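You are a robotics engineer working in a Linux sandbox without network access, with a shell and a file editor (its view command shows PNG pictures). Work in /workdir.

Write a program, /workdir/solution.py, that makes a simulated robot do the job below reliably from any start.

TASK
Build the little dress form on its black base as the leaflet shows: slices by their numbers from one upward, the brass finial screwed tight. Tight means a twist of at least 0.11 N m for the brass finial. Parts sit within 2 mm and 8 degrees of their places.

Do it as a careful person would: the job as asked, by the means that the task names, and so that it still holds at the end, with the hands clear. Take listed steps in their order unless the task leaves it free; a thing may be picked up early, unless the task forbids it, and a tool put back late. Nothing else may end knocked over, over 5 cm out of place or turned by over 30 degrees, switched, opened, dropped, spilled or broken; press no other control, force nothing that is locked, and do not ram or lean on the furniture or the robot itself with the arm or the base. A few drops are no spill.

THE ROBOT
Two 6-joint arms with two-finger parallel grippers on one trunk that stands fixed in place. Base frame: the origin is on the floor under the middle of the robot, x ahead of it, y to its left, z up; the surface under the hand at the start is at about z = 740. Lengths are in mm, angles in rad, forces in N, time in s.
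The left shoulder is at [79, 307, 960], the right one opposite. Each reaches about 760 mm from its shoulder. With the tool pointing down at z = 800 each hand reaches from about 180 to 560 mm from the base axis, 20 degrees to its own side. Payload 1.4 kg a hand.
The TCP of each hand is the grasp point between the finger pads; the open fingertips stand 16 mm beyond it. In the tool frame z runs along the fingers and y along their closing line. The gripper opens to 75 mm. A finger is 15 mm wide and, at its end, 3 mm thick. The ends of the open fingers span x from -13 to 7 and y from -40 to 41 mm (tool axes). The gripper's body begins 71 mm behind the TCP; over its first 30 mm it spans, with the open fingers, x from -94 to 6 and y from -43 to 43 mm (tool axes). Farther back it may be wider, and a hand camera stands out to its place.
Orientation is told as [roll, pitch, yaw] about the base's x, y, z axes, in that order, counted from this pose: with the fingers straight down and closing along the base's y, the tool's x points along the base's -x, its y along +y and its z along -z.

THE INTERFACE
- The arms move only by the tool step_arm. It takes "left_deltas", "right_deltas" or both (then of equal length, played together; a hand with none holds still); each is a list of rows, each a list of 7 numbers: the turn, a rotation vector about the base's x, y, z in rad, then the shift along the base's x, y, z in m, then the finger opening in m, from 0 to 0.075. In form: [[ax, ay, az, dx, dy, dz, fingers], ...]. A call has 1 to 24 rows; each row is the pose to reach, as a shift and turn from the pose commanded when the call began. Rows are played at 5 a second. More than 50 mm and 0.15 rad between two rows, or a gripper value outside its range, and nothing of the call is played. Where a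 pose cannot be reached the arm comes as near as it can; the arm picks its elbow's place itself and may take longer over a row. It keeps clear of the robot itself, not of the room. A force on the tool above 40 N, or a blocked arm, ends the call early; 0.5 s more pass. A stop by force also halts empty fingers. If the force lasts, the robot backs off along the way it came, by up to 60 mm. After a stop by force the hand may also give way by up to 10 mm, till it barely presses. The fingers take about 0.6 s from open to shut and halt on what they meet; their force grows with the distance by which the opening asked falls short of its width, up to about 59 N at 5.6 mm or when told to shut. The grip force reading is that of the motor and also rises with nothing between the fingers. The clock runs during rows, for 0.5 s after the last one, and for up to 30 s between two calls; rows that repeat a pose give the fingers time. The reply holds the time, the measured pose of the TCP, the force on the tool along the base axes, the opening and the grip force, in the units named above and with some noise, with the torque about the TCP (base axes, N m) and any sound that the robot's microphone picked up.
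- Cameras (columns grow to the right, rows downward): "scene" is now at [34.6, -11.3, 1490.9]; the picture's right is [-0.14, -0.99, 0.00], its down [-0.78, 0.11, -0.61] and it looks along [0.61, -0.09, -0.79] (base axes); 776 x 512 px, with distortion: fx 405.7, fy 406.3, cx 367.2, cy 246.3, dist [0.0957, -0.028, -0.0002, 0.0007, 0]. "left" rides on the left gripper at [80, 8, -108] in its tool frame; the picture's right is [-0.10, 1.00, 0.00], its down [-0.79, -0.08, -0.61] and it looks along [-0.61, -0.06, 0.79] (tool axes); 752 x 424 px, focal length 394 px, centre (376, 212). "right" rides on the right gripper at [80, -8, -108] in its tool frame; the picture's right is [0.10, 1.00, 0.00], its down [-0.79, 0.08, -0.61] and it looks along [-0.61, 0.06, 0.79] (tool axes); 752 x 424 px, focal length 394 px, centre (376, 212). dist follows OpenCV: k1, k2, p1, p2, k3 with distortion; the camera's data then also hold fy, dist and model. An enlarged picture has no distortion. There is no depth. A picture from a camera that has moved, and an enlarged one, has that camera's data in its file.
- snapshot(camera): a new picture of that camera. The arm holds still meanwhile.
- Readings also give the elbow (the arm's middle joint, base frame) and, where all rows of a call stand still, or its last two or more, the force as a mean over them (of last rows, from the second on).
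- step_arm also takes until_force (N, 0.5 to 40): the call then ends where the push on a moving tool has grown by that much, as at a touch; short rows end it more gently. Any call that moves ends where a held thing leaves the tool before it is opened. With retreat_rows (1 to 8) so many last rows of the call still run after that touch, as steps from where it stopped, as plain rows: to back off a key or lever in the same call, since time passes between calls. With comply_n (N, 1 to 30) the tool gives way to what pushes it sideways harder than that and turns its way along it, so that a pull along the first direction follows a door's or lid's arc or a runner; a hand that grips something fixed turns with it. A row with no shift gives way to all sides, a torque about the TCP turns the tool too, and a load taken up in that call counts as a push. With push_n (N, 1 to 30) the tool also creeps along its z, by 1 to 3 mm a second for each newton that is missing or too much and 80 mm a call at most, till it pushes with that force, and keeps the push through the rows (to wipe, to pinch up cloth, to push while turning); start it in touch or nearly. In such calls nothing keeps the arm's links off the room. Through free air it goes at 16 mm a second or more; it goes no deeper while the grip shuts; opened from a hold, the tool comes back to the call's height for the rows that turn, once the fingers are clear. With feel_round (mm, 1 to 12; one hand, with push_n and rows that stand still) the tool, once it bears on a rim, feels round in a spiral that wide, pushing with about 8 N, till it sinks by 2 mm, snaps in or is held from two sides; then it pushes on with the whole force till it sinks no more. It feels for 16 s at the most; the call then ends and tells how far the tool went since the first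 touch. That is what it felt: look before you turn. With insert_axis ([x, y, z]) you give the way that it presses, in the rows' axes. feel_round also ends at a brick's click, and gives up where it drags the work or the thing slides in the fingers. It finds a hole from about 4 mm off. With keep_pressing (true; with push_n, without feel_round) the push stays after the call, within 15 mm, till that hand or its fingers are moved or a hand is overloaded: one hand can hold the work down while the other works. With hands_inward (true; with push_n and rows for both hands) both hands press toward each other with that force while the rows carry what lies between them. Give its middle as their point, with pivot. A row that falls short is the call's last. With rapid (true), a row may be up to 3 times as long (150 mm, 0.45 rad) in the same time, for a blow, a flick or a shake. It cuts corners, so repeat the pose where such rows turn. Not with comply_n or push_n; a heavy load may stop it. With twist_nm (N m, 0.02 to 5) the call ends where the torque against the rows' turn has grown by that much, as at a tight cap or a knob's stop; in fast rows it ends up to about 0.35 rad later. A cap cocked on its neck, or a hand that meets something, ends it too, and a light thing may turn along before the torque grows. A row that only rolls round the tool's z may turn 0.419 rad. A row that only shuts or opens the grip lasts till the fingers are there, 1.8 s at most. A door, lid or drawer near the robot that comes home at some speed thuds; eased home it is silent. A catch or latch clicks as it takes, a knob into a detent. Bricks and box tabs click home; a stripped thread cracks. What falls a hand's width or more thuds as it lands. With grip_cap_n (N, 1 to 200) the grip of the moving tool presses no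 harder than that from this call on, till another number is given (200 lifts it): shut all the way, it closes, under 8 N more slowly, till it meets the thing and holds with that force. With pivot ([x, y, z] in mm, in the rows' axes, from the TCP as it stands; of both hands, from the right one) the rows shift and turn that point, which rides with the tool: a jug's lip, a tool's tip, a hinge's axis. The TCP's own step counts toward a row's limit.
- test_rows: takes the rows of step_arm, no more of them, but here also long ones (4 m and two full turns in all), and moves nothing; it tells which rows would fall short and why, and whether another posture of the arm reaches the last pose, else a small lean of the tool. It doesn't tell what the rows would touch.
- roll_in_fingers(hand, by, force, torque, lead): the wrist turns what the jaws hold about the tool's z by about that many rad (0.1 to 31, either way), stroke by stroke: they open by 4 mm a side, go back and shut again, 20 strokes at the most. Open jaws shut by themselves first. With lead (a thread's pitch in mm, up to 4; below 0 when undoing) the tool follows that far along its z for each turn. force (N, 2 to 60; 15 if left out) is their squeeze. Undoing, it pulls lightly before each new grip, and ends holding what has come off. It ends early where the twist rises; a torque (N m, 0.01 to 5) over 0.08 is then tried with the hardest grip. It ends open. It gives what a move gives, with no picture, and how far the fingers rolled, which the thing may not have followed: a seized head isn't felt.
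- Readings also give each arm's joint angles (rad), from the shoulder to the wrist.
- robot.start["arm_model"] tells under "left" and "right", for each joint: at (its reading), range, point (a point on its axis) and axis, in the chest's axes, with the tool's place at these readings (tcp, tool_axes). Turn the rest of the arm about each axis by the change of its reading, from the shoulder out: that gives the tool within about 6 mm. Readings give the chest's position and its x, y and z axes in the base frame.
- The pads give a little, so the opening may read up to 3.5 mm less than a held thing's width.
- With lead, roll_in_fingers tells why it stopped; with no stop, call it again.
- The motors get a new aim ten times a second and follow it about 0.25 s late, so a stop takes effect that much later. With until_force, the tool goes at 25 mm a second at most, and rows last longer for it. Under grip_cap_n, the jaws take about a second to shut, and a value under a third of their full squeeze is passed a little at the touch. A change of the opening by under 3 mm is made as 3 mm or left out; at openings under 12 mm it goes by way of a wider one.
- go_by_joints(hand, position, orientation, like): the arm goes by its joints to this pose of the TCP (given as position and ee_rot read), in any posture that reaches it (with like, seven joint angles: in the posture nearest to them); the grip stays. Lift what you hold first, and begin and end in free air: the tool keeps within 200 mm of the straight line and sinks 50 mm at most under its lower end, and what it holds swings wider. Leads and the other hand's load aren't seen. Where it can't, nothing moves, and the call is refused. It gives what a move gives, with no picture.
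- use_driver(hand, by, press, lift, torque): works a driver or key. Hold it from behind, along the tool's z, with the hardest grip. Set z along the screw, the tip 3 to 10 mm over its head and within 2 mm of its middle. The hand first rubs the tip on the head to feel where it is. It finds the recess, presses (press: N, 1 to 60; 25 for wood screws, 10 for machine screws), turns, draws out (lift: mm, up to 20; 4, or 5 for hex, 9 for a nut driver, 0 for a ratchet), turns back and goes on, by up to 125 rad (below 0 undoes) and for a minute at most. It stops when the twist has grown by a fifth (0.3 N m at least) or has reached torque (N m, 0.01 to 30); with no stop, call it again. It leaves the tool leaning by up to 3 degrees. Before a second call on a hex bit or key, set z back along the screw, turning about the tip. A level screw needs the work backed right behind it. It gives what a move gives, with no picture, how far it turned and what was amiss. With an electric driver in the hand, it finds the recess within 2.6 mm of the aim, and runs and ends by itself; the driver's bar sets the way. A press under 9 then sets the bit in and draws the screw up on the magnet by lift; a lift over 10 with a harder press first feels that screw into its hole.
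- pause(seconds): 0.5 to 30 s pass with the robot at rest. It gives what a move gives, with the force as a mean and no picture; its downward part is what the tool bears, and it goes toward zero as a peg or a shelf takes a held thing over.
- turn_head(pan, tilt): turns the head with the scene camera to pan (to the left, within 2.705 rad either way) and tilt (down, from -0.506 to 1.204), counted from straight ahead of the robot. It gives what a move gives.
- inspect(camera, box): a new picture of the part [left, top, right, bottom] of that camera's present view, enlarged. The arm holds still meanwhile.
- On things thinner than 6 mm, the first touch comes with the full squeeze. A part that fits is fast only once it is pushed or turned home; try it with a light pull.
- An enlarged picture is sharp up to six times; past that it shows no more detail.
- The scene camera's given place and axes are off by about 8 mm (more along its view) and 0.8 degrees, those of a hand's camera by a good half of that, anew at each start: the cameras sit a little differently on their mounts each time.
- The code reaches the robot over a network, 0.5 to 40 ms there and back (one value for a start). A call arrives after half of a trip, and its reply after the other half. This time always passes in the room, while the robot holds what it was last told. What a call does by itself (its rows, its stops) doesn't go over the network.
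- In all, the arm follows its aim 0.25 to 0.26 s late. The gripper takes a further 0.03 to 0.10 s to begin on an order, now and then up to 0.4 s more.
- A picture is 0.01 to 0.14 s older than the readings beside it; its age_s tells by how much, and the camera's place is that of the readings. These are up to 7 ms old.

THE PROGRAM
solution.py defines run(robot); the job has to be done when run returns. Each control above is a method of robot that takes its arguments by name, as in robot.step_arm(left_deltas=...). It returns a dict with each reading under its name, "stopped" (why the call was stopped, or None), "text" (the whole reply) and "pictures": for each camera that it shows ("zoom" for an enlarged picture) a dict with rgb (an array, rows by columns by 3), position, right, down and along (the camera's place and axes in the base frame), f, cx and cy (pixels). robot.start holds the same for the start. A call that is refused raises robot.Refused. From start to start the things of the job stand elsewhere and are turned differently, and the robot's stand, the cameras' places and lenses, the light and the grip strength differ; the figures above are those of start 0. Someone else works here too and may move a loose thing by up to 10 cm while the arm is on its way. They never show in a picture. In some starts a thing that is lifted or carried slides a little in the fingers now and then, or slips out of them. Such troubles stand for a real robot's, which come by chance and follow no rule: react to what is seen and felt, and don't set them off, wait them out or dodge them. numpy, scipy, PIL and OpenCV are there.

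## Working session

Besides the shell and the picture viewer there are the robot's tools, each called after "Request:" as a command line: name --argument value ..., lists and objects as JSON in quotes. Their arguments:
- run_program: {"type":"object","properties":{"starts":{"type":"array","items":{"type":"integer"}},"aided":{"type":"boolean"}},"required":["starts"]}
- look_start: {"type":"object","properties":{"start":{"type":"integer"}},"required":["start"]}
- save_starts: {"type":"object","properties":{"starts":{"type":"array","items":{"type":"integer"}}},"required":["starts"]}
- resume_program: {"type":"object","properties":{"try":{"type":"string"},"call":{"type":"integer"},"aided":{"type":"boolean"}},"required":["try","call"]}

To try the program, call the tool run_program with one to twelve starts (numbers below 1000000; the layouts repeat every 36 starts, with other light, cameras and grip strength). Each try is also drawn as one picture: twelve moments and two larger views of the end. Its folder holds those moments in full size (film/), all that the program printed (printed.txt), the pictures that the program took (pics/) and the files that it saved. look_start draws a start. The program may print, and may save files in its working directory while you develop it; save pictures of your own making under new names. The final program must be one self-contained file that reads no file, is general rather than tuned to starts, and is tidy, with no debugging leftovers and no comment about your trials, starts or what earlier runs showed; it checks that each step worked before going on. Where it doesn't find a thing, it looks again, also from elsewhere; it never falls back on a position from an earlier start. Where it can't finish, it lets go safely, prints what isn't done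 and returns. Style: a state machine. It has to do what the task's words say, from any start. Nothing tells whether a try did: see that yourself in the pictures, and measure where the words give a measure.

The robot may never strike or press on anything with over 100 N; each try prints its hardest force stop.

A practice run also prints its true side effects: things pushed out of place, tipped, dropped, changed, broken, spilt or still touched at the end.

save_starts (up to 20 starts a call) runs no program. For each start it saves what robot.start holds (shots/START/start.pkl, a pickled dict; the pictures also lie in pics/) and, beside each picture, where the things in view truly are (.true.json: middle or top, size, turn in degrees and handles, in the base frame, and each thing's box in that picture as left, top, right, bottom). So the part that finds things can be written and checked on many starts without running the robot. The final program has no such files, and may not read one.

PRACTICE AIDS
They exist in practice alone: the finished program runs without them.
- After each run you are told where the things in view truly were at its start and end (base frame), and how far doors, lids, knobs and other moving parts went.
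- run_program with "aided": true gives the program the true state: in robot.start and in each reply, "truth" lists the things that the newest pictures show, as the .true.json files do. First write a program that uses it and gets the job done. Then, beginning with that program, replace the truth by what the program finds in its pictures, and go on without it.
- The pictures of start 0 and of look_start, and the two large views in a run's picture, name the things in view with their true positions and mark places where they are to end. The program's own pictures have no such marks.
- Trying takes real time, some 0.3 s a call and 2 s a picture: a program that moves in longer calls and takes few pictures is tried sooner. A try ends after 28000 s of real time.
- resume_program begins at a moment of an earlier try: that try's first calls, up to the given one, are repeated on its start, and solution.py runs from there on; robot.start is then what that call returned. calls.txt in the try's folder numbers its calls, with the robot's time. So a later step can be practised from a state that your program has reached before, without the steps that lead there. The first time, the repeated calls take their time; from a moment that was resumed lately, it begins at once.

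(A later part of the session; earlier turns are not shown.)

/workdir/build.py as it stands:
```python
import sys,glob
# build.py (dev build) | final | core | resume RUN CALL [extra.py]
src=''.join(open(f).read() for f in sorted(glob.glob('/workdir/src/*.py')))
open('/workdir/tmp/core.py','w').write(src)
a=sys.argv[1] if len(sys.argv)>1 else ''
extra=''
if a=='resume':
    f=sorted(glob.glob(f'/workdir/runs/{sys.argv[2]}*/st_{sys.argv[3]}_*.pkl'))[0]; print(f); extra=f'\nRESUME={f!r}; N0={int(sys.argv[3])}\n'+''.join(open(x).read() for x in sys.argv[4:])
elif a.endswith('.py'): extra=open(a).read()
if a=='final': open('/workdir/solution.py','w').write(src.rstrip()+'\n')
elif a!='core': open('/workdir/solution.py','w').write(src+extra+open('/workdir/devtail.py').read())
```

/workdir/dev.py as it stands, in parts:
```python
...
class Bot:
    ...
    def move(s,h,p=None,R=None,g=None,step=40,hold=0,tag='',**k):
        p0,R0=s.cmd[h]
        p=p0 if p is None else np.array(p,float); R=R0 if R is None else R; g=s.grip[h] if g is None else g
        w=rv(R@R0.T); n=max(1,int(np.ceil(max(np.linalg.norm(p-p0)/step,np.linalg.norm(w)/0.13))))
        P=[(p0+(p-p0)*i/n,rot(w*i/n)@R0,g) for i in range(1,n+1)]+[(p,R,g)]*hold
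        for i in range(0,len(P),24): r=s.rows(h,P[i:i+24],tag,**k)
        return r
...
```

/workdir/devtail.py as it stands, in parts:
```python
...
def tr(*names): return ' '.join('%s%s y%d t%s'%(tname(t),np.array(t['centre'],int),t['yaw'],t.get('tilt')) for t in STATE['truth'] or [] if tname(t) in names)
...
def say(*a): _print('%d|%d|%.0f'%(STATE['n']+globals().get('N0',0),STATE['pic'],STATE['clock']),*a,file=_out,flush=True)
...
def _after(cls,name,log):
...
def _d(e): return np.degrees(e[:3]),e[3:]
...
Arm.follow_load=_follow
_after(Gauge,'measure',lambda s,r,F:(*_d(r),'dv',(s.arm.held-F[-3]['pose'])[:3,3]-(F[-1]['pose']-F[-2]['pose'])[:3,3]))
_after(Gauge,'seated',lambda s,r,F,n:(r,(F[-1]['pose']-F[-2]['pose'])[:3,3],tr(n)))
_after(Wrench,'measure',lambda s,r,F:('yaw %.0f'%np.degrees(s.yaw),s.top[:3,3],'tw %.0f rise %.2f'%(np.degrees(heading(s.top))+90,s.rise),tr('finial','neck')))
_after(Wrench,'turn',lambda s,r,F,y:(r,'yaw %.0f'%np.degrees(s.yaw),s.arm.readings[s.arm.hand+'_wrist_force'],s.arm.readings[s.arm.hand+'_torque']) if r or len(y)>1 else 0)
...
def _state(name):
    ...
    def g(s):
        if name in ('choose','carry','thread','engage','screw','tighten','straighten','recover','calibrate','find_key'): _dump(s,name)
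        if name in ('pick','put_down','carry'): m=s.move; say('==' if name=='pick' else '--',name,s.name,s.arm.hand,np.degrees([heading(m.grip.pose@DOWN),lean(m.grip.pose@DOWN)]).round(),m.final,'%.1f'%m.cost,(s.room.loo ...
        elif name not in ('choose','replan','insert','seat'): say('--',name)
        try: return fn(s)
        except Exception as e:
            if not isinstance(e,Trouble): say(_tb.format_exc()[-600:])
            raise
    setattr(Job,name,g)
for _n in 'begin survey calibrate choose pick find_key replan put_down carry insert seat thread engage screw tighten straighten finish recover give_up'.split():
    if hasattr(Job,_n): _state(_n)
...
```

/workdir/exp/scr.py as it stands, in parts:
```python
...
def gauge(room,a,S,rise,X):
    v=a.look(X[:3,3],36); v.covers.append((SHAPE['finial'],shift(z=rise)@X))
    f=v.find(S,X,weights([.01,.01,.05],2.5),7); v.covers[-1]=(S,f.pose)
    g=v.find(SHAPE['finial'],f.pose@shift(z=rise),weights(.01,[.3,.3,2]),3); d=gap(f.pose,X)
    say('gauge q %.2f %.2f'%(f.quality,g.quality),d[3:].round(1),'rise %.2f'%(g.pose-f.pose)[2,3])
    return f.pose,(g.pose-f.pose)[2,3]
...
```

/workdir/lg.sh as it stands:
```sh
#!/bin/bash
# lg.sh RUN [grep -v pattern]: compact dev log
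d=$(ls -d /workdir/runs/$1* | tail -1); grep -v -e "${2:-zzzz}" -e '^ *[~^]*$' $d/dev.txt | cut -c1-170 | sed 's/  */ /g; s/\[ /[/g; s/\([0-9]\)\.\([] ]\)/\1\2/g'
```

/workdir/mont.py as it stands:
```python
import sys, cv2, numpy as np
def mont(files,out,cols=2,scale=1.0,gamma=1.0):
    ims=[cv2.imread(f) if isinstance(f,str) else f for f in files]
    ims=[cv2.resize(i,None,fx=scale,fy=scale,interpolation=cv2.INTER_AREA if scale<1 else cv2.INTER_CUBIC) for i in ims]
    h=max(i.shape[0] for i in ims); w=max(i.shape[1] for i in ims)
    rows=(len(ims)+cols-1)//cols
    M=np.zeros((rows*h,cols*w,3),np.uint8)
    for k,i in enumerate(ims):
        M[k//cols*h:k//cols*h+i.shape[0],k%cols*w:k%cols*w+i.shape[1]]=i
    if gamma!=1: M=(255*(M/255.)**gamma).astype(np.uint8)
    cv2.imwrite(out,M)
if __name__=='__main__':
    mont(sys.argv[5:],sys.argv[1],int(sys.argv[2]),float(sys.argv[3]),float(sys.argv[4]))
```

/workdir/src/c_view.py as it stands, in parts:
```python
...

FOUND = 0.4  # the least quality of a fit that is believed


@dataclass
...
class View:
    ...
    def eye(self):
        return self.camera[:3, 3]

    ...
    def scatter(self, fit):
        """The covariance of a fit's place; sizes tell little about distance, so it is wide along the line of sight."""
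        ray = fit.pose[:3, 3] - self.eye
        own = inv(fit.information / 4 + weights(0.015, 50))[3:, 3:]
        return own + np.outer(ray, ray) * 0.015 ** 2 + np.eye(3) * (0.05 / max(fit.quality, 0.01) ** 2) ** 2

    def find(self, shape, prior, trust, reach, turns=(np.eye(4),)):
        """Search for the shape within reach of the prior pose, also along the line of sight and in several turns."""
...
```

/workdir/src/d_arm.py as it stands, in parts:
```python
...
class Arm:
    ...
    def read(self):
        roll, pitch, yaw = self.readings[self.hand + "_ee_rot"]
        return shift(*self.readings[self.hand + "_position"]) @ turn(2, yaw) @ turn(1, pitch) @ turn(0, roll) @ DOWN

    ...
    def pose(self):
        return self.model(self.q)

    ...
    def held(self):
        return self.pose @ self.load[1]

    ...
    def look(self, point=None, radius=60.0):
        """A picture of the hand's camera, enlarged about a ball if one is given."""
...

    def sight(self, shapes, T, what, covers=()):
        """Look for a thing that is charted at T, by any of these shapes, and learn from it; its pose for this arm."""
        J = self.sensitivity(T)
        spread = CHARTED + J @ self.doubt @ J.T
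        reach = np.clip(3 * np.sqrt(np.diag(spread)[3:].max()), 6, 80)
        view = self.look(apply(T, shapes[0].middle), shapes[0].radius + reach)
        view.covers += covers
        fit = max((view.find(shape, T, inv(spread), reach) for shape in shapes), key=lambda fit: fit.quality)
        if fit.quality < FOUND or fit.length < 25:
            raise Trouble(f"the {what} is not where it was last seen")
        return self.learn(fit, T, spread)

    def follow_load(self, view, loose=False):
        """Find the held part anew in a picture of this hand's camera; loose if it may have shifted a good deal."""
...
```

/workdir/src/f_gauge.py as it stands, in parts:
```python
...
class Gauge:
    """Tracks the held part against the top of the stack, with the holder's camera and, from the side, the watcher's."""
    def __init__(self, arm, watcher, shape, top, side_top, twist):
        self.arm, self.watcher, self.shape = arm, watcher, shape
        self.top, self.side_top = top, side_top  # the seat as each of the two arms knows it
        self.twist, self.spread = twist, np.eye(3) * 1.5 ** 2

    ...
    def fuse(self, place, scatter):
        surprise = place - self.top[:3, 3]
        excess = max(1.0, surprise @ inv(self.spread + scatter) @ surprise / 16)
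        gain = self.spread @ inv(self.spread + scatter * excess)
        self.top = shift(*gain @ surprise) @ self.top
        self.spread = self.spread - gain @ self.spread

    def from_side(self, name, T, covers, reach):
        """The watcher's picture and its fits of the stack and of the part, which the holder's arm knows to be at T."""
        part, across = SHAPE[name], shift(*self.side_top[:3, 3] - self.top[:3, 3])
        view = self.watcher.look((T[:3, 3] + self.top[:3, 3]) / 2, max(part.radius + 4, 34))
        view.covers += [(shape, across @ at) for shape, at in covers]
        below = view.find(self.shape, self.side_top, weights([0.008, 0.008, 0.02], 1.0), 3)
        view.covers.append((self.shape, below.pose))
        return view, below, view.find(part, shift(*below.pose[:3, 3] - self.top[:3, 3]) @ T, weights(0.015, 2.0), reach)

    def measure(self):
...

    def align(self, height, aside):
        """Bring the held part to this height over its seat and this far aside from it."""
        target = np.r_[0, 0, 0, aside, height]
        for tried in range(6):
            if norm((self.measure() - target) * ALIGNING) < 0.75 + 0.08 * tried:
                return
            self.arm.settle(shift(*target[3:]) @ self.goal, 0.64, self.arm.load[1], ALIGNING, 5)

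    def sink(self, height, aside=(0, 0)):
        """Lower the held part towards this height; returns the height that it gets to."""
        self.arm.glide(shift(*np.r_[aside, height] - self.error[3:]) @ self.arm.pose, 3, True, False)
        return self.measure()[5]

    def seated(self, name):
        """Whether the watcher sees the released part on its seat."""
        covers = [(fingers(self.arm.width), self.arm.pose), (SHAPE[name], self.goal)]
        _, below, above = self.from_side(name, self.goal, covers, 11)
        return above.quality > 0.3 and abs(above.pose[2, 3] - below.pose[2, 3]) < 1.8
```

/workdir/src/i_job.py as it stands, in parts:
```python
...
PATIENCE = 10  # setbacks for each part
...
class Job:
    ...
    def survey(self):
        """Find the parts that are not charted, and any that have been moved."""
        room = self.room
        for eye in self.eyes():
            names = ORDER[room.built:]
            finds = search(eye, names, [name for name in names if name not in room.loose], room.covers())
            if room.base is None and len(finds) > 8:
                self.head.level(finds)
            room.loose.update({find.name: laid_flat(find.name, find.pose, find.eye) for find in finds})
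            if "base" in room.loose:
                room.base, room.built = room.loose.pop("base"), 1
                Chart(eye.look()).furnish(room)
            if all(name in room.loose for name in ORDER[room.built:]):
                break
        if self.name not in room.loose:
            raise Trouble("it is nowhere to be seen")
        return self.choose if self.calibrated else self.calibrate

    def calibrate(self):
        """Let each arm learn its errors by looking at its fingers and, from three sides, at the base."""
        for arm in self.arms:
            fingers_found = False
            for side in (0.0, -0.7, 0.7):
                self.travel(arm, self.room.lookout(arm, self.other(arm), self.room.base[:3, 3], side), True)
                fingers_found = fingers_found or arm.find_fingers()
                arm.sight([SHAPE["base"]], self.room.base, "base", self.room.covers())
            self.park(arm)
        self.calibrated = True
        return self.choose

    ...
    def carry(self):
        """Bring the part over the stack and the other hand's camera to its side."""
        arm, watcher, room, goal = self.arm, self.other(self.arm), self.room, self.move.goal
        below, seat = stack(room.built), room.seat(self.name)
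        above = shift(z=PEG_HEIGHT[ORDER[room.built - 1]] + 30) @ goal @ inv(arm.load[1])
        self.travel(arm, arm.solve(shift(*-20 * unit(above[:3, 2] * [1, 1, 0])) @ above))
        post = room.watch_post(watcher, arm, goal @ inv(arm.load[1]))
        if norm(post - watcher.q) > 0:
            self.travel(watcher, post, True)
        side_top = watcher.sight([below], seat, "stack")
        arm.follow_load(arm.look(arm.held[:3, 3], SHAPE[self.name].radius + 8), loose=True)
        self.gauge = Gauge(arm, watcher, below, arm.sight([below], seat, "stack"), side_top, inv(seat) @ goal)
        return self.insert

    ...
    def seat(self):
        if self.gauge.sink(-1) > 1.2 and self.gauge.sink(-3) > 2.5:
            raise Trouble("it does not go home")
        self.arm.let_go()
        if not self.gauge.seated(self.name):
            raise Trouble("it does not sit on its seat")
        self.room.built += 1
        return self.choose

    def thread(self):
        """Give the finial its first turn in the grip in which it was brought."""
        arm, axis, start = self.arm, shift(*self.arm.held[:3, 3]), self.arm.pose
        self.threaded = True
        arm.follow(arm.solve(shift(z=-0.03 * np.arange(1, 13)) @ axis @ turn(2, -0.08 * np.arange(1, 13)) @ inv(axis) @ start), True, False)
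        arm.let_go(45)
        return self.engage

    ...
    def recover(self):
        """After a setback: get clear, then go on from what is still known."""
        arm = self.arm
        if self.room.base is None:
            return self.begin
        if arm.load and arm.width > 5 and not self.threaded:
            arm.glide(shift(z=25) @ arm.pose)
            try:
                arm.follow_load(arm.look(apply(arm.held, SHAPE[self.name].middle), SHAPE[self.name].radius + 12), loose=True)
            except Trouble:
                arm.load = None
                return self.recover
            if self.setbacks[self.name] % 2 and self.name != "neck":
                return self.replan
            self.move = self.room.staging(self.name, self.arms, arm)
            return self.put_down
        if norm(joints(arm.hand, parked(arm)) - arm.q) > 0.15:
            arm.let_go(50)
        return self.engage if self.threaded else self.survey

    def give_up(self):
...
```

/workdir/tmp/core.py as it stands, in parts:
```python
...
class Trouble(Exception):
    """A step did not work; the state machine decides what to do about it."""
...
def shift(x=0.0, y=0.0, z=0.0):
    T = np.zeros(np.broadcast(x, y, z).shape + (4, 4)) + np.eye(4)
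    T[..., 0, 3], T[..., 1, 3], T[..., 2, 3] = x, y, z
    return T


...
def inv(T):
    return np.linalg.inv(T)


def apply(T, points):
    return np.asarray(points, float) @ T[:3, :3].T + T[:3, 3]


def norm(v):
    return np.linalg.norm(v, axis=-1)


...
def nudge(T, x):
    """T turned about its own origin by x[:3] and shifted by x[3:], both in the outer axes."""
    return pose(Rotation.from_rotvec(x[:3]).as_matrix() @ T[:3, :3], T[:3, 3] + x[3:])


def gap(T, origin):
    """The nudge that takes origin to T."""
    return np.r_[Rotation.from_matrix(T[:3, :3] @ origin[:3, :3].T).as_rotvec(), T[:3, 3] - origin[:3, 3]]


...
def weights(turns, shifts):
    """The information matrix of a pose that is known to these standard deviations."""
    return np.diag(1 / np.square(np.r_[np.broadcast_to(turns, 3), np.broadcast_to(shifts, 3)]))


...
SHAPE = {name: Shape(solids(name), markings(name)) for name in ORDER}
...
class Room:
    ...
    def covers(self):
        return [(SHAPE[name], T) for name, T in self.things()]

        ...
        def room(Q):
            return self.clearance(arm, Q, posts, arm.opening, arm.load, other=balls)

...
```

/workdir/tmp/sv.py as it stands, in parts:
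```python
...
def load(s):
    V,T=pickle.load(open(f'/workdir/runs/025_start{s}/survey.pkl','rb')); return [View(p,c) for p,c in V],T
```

View /workdir/tmp/m1.png

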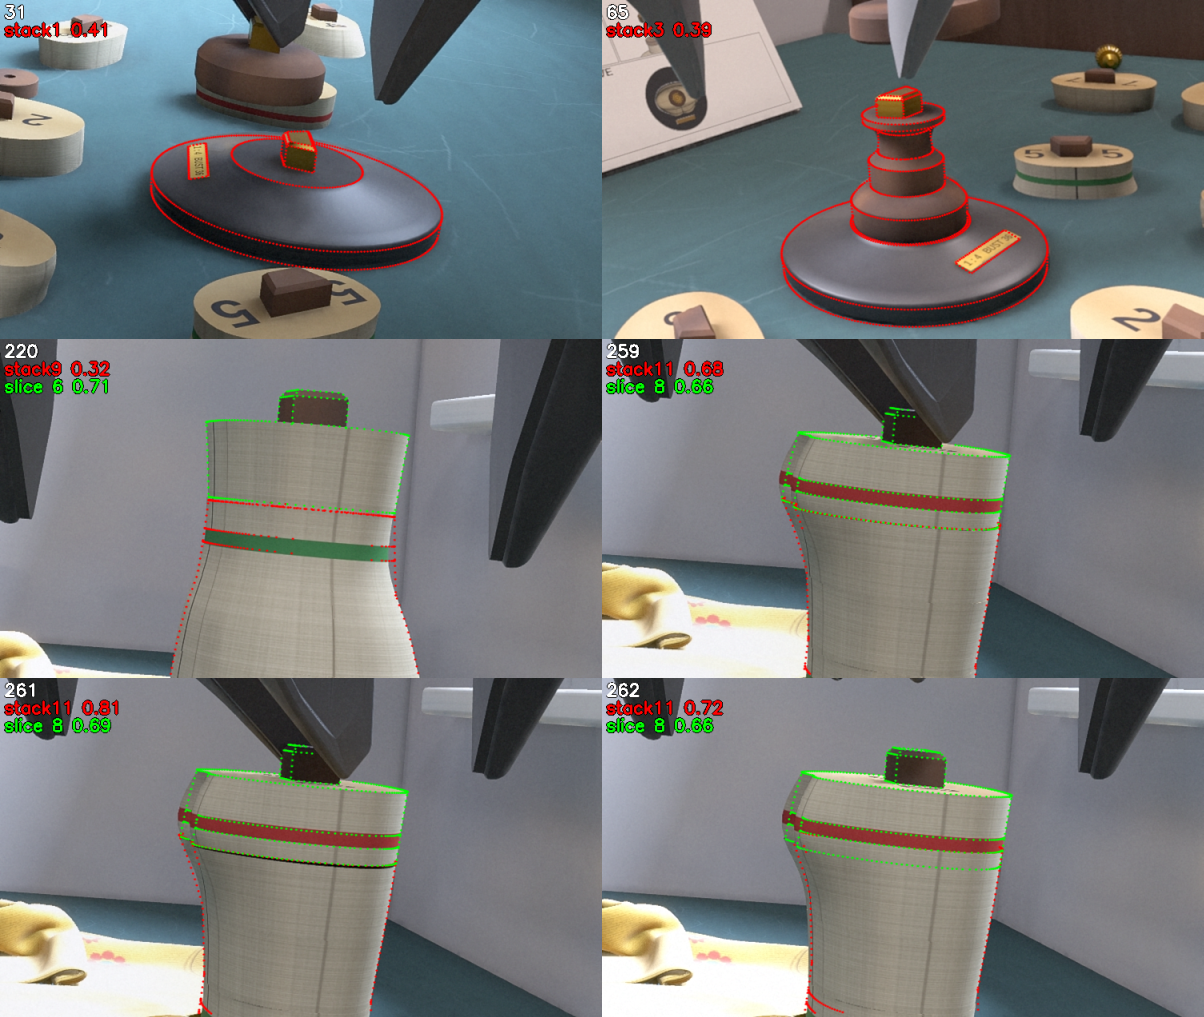

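```bash
cd /workdir; python3 - <<'E'
p='src/f_gauge.py'; s=open(p).read()
a=s.index('    def from_side'); b=s.index('    def align')
s=s[:a]+'''    def measure(self, apart=True):
        """The error, measured anew; the stack's height is only taken while the part is apart from it."""
        arm, part = self.arm, SHAPE[self.arm.load[0]]
        self.spread = self.spread + np.eye(3) * 0.8 ** 2
        middle, radius = (arm.held[:3, 3] + self.top[:3, 3]) / 2, max(part.radius + 4, 34)
        view = arm.look(middle, radius)
        arm.follow_load(view)
        if apart:
            fit = view.find(self.shape, self.top, weights([0.008, 0.008, 0.02], 1.5), 3)
            self.fuse(fit.pose[:3, 3], view.scatter(fit))
        side = self.watcher.look(middle, radius)
        across = shift(*self.side_top[:3, 3] - self.top[:3, 3])
        side.covers += [(shape, across @ T) for shape, T in view.covers]
        if apart:
            self.below = side.find(self.shape, self.side_top, weights([0.008, 0.008, 0.02], 1.0), 3)
        below = self.below
        side.covers.append((self.shape, below.pose))
        above = side.find(part, shift(*below.pose[:3, 3] - self.top[:3, 3]) @ arm.held, weights(0.015, 2.0), 5)
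        self.fuse(arm.held[:3, 3] - above.pose[:3, 3] + below.pose[:3, 3], side.scatter(above) + side.scatter(below))
        return self.error

'''+s[b:]
s=s.replace("return self.measure()[5]","return self.measure(apart=False)[5]")
s=s.replace("self.twist, self.spread = twist, np.eye(3) * 1.5 ** 2","self.twist, self.spread, self.below = twist, np.eye(3) * 1.5 ** 2, None")
a=s.index('    def seated')
s=s[:a]+'''    def released(self, name):
        """What each camera that sees the released part makes of it: the nudge from its seat to it."""
        shape = SHAPE[name]
        for arm, top in ((self.arm, self.top), (self.watcher, self.below.pose if self.below else self.side_top)):
            goal = top @ self.twist
            fit = arm.look(apply(goal, shape.middle), shape.radius + 14).find(shape, goal, weights(0.04, [2, 2, 4]), 12)
            if fit.quality > 0.35:
                yield gap(fit.pose, goal)


'''
open(p,'w').write(s)
p='src/d_arm.py'; s=open(p).read()
s=s.replace("def sight(self, shapes, T, what, covers=()):","def sight(self, shapes, T, what, covers=(), least=FOUND):").replace("if fit.quality < FOUND or fit.length < 25:","if fit.quality < least or fit.length < 25:")
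open(p,'w').write(s)
p='src/i_job.py'; s=open(p).read()
s=s.replace('"base", self.room.covers())','"base", self.room.covers(), FAINT)').replace('seat, "stack")','seat, "stack", least=FAINT)')
s=s.replace('''        if not self.gauge.seated(self.name):
            raise Trouble("it does not sit on its seat")
        self.room.built += 1
        return self.choose
''','''        return self.check

    def check(self):
        """See whether the released part sits on its seat; if it sits askew on the stack, it is taken again."""
        gauge, self.gauge, errors = self.gauge, None, []
        for error in gauge.released(self.name):
            if abs(error[5]) < 2.2 and norm(error[:2]) < 0.07:
                self.room.built += 1
                return self.choose
            errors.append(error)
        if errors:
            self.room.loose[self.name] = nudge(self.move.goal, errors[0])
        raise Trouble("it does not sit on its seat")
''')
s=s.replace('''            raise Trouble("it is nowhere to be seen")
''','''            self.setbacks[self.name] += PATIENCE // 3
            raise Trouble("it is nowhere to be seen")
''')
s=s.replace('''            if self.setbacks[self.name] % 2''','''            self.gauge = None
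            if self.setbacks[self.name] % 2''')
s=s.replace("        return self.engage if self.threaded else self.survey\n","""        if self.threaded:
            return self.engage
        return self.check if self.gauge else self.choose if self.name in self.room.loose and self.calibrated else self.survey
""")
s=s.replace("        self.threaded = True\n","        self.threaded, self.gauge = True, None\n")
s=s.replace('''        self.gauge = Gauge(arm, watcher, below, arm.sight([below], seat, "stack", least=FAINT), side_top, inv(seat) @ goal)''','''        top = arm.sight([below], seat, "stack", least=FAINT)
        self.gauge = Gauge(arm, watcher, below, top, side_top, inv(seat) @ goal)''')
open(p,'w').write(s)
p='src/c_view.py'; s=open(p).read()
s=s.replace("that is believed\n","that is believed\nFAINT = 0.28  # the same for things that stay where they are and show few edges\n")
open(p,'w').write(s)
p='devtail.py'; s=open(p).read()
s=s.replace("""_after(Gauge,'measure',lambda s,r,F:(*_d(r),'dv',(s.arm.held-F[-3]['pose'])[:3,3]-(F[-1]['pose']-F[-2]['pose'])[:3,3]))
_after(Gauge,'seated',lambda s,r,F,n:(r,(F[-1]['pose']-F[-2]['pose'])[:3,3],tr(n)))
""","""_after(Gauge,'measure',lambda s,r,F:(*_d(r),'dv',(s.arm.held-F[-3]['pose'])[:3,3]-(F[-1]['pose']-F[-2]['pose'])[:3,3]) if len(F)>3 else ('down',r[3:]))
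_after(Gauge,'sink',lambda s,r,F,h,*a:('STUCK',h,r) if r>h+3 else 0)
_rl=Gauge.released
def _released(s,n):
    for e in _rl(s,n): say(' released %.0f'%(100*FITS[-1]['q']),*_d(e),tr(n)); yield e
Gauge.released=_released
""").replace("insert seat thread","insert seat check thread").replace("'insert','seat')","'insert','seat','check')")
open(p,'w').write(s)
E
ls runs/026_start1/*.pkl | tail -14 | head -5; python3 build.py resume 026 549
```

```text
runs/026_start1/st_536_slice8_choose.pkl
runs/026_start1/st_549_slice8_carry.pkl
runs/026_start1/st_577_slice8_recover.pkl
runs/026_start1/st_606_slice8_recover.pkl
runs/026_start1/st_632_slice8_recover.pkl
/workdir/runs/026_start1/st_549_slice8_carry.pkl
```

Request:
resume_program --try "026_start1" --call 549 --aided true

```text
start 1: the program ran to its end; ended at 1141 s after 357 calls; force stops 0; side effects: df neck on the floor; df cap on the floor; df finial on the floor; picture: runs/027_start1/film.png
truly, at the start (base frame, mm): bun foot middle [434.0, 351.0, 754.0], turned -99.0 degrees; turned stem middle [337.0, -196.0, 762.0], turned -139.0 degrees; hem plate middle [609.0, -120.0, 751.0], turned -153.0 degrees; form slice middle [449.0, -292.0, 753.0], turned -94.0 degrees; form slice middle [358.0, 37.0, 753.0], turned 164.0 degrees; form slice middle [348.0, -302.0, 753.0], turned 155.0 degrees; form slice middle [550.0, 315.0, 753.0], turned -74.0 degrees; form slice middle [478.0, -116.0, 753.0], turned -149.0 degrees; form slice middle [385.0, 213.0, 753.0], turned -121.0 degrees; form slice middle [538.0, -286.0, 753.0], turned 9.0 degrees; form slice middle [494.0, 143.0, 753.0], turned 154.0 degrees; form slice middle [361.0, -86.0, 753.0], turned -30.0 degrees; shoulder piece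 middle [404.0, 505.0, 753.0], turned 144.0 degrees; form neck middle [451.0, -394.0, 757.0], turned 136.0 degrees; neck disc middle [352.0, 128.0, 744.0], turned 140.0 degrees; brass finial middle [582.0, -391.0, 750.0], turned -150.0 degrees
truly, at the end (base frame, mm): bun foot middle [495.0, 10.0, 773.0], turned -90.0 degrees; turned stem middle [495.0, 11.0, 799.0], turned -91.0 degrees; hem plate middle [495.0, 10.0, 822.0], turned -91.0 degrees; form slice middle [497.0, 11.0, 838.0], turned -90.0 degrees; form slice middle [498.0, 11.0, 856.0], turned -89.0 degrees; form slice middle [498.0, 11.0, 874.0], turned -89.0 degrees; form slice middle [497.0, 11.0, 892.0], turned -88.0 degrees; form slice middle [496.0, 11.0, 910.0], turned -88.0 degrees; form slice middle [496.0, 11.0, 928.0], turned -88.0 degrees; form slice middle [493.0, 11.0, 946.0], turned -88.0 degrees; form slice middle [494.0, 11.0, 964.0], turned -88.0 degrees; form slice middle [495.0, 11.0, 982.0], turned -88.0 degrees; shoulder piece middle [498.0, 11.0, 1000.0], turned -88.0 degrees; form neck middle [433.0, 218.0, 16.0], turned 91.0 degrees; neck disc middle [427.0, 217.0, 16.0], turned 82.0 degrees; brass finial middle [404.0, 216.0, 10.0], turned -119.0 degrees
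finial: the finial is not to be seen on its stud
finial: the finial is not to be seen on its stud
finial: the finial is not to be seen on its stud
finial: the finial is not to be seen on its stud
finial: the finial is not to be seen on its stud
finial: the finial is not to be seen on its stud
finial: the finial is not to be seen on its stud
finial: the finial is not to be seen on its stud
finial: the finial is not to be seen on its stud
finial: the finial is not to be seen on its stud
finial: the finial is not to be seen on its stud
Not done: the finial is not tight
```

```bash
cd /workdir; ./lg.sh 027 | grep -n 'released\|STUCK\|TEXT\|==' | cut -c1-140; ./lg.sh 027 | sed -n '/carry finial/,$p' | head -26 | cut -c1-150
```

```text
10:577|14|694 released 62 [-0 0.3 -0.4] [-0.8 0.1 0.5] slice 8[492 11 964] y-91 t0
11:579|14|702 == pick slice 9 right [110 40] True 0.0 [360 -77]
25:619|32|748 released 68 [0.1 -0.2 0.8] [-0.6 0.3 1.2] slice 9[494 10 982] y-90 t0
26:619|32|748 == pick shoulder left [-70 40] False 0.1 [399 514]
33:640|38|782 == pick shoulder left [70 40] True 0.0 [388 469]
46:675|54|827 released 60 [0.1 -0.1 0.2] [-0.6 -1.5 -0 ] shoulder[496 10 1000] y-90 t0
47:675|54|827 == pick neck right [45 40] False 0.3 [451 -386]
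55:701|61|876 == pick neck left [60 40] True 0.0 [361 52]
71:749|82|933 released 73 [-0 -0.1 -0.1] [-0.4 -2.2 0.6] neck[497 10 1021] y-88 t0
72:749|82|933 == pick disc left [45 40] True 0.5 [349 136]
85:779|98|966 released 82 [-0.2 -0.7 -0 ] [-0.5 -2.1 0.4] disc[498 9 1027] y72 t0
86:779|98|966 == pick finial right [-104 90] False 2.1 [587 -394]
93:799|104|997 == pick finial right [0 77] True 0.4 [541 -379]
110:859|125|1067 TEXT heard: thud
111:860|125|1069 TEXT heard: thud, thud
810|108|1010 -- carry finial right [-1 77] True 0.5 [493 18]
815|109|1025 sight 52 l stack [0.4 0.2 1.4] [-1.1 -0.8 -1.8]
816|110|1025 inhand 81 81 [-0 0.1 -0 ] [-0 0 0]
817|111|1025 sight 48 r stack [0.1 0.1 0 ] [-0.6 0.5 1.3]
820|113|1027 measure 71 68 65 58 [-0.6 1.2 0 ] [-1.1 1.1 7.8] dv [-1.6 -3 -2 ]
827|115|1034 measure 68 54 62 68 [-0.3 1.6 0.2] [0.5 -0.2 6.5] dv [-0.5 -1.8 -1.5]
834|117|1041 measure 68 65 17 55 [-1 1.5 1 ] [-0.3 -1.4 5.9] dv [-0.4 -0.9 -0.1]
841|119|1047 measure 69 42 18 25 [-0.5 1.5 1.7] [0.4 0.4 7.7] dv [0.4 -0.2 -2.8]
847|121|1053 measure 69 39 9 35 [-1.4 1 0.3] [0.3 0.8 7.6] dv [0.1 -0.3 2.8]
854|123|1060 measure 70 29 33 28 [-0.6 0.1 -0.1] [-0.2 1 13.7] dv [-0.1 -0.3 5.4]
857|125|1062 measure 69 18 down [-0.8 0.6 3.4]
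857|125|1062 -- thread
859|125|1067 TEXT heard: thud
860|125|1069 TEXT heard: thud, thud
860|125|1069 -- engage
864|126|1080 x measure 34 21
864|126|1080 PRINT finial: the finial is not to be seen on its stud
864|126|1080 -- recover
866|126|1082 -- engage
868|127|1085 x measure 33 18
868|127|1085 PRINT finial: the finial is not to be seen on its stud
868|127|1085 -- recover
870|127|1088 -- engage
872|128|1090 x measure 32 21
872|128|1090 PRINT finial: the finial is not to be seen on its stud
872|128|1090 -- recover
```

```bash
cd /workdir; python3 show.py 027 112 113 114 115 116 117 118 119 123
```

```text
(no output)
```

View /workdir/tmp/m1.png

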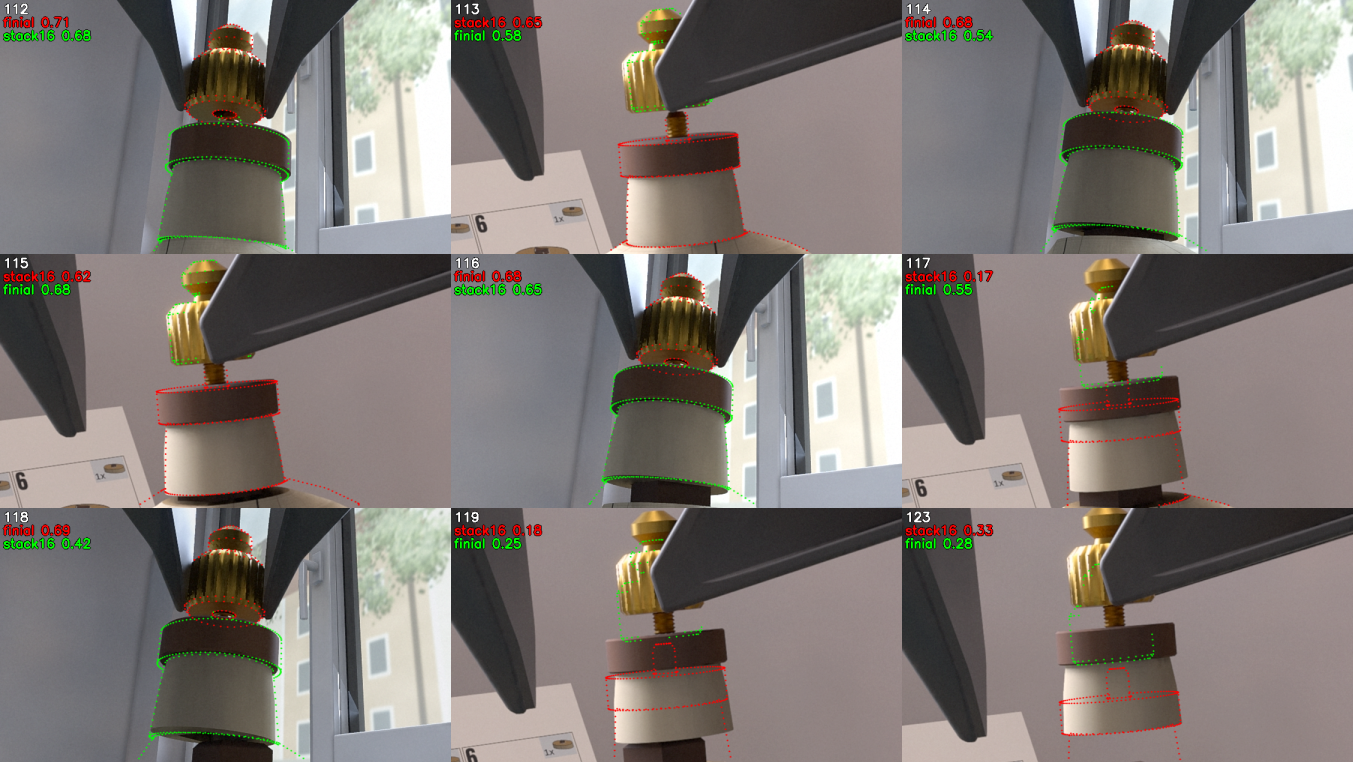

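```bash
cd /workdir && ls && wc -l src/*.py
```

```text
__pycache__
arm.py
ba.py
build.py
dev.py
devtail.py
exp
fba.py
jlog.py
kerr.py
kfit.py
kin.py
ld.py
lg.sh
mont.py
ov.py
pics
rep.py
runs
shots
show.py
shp.py
solution.py
src
start0
t1.py
tmp
tplan.py
tr.py
vis.py
  161 src/a_geometry.py
  164 src/b_shapes.py
  168 src/c_view.py
  266 src/d_arm.py
  321 src/e_plan.py
   73 src/f_gauge.py
  206 src/g_survey.py
   96 src/h_wrench.py
  344 src/i_job.py
 1799 total
```

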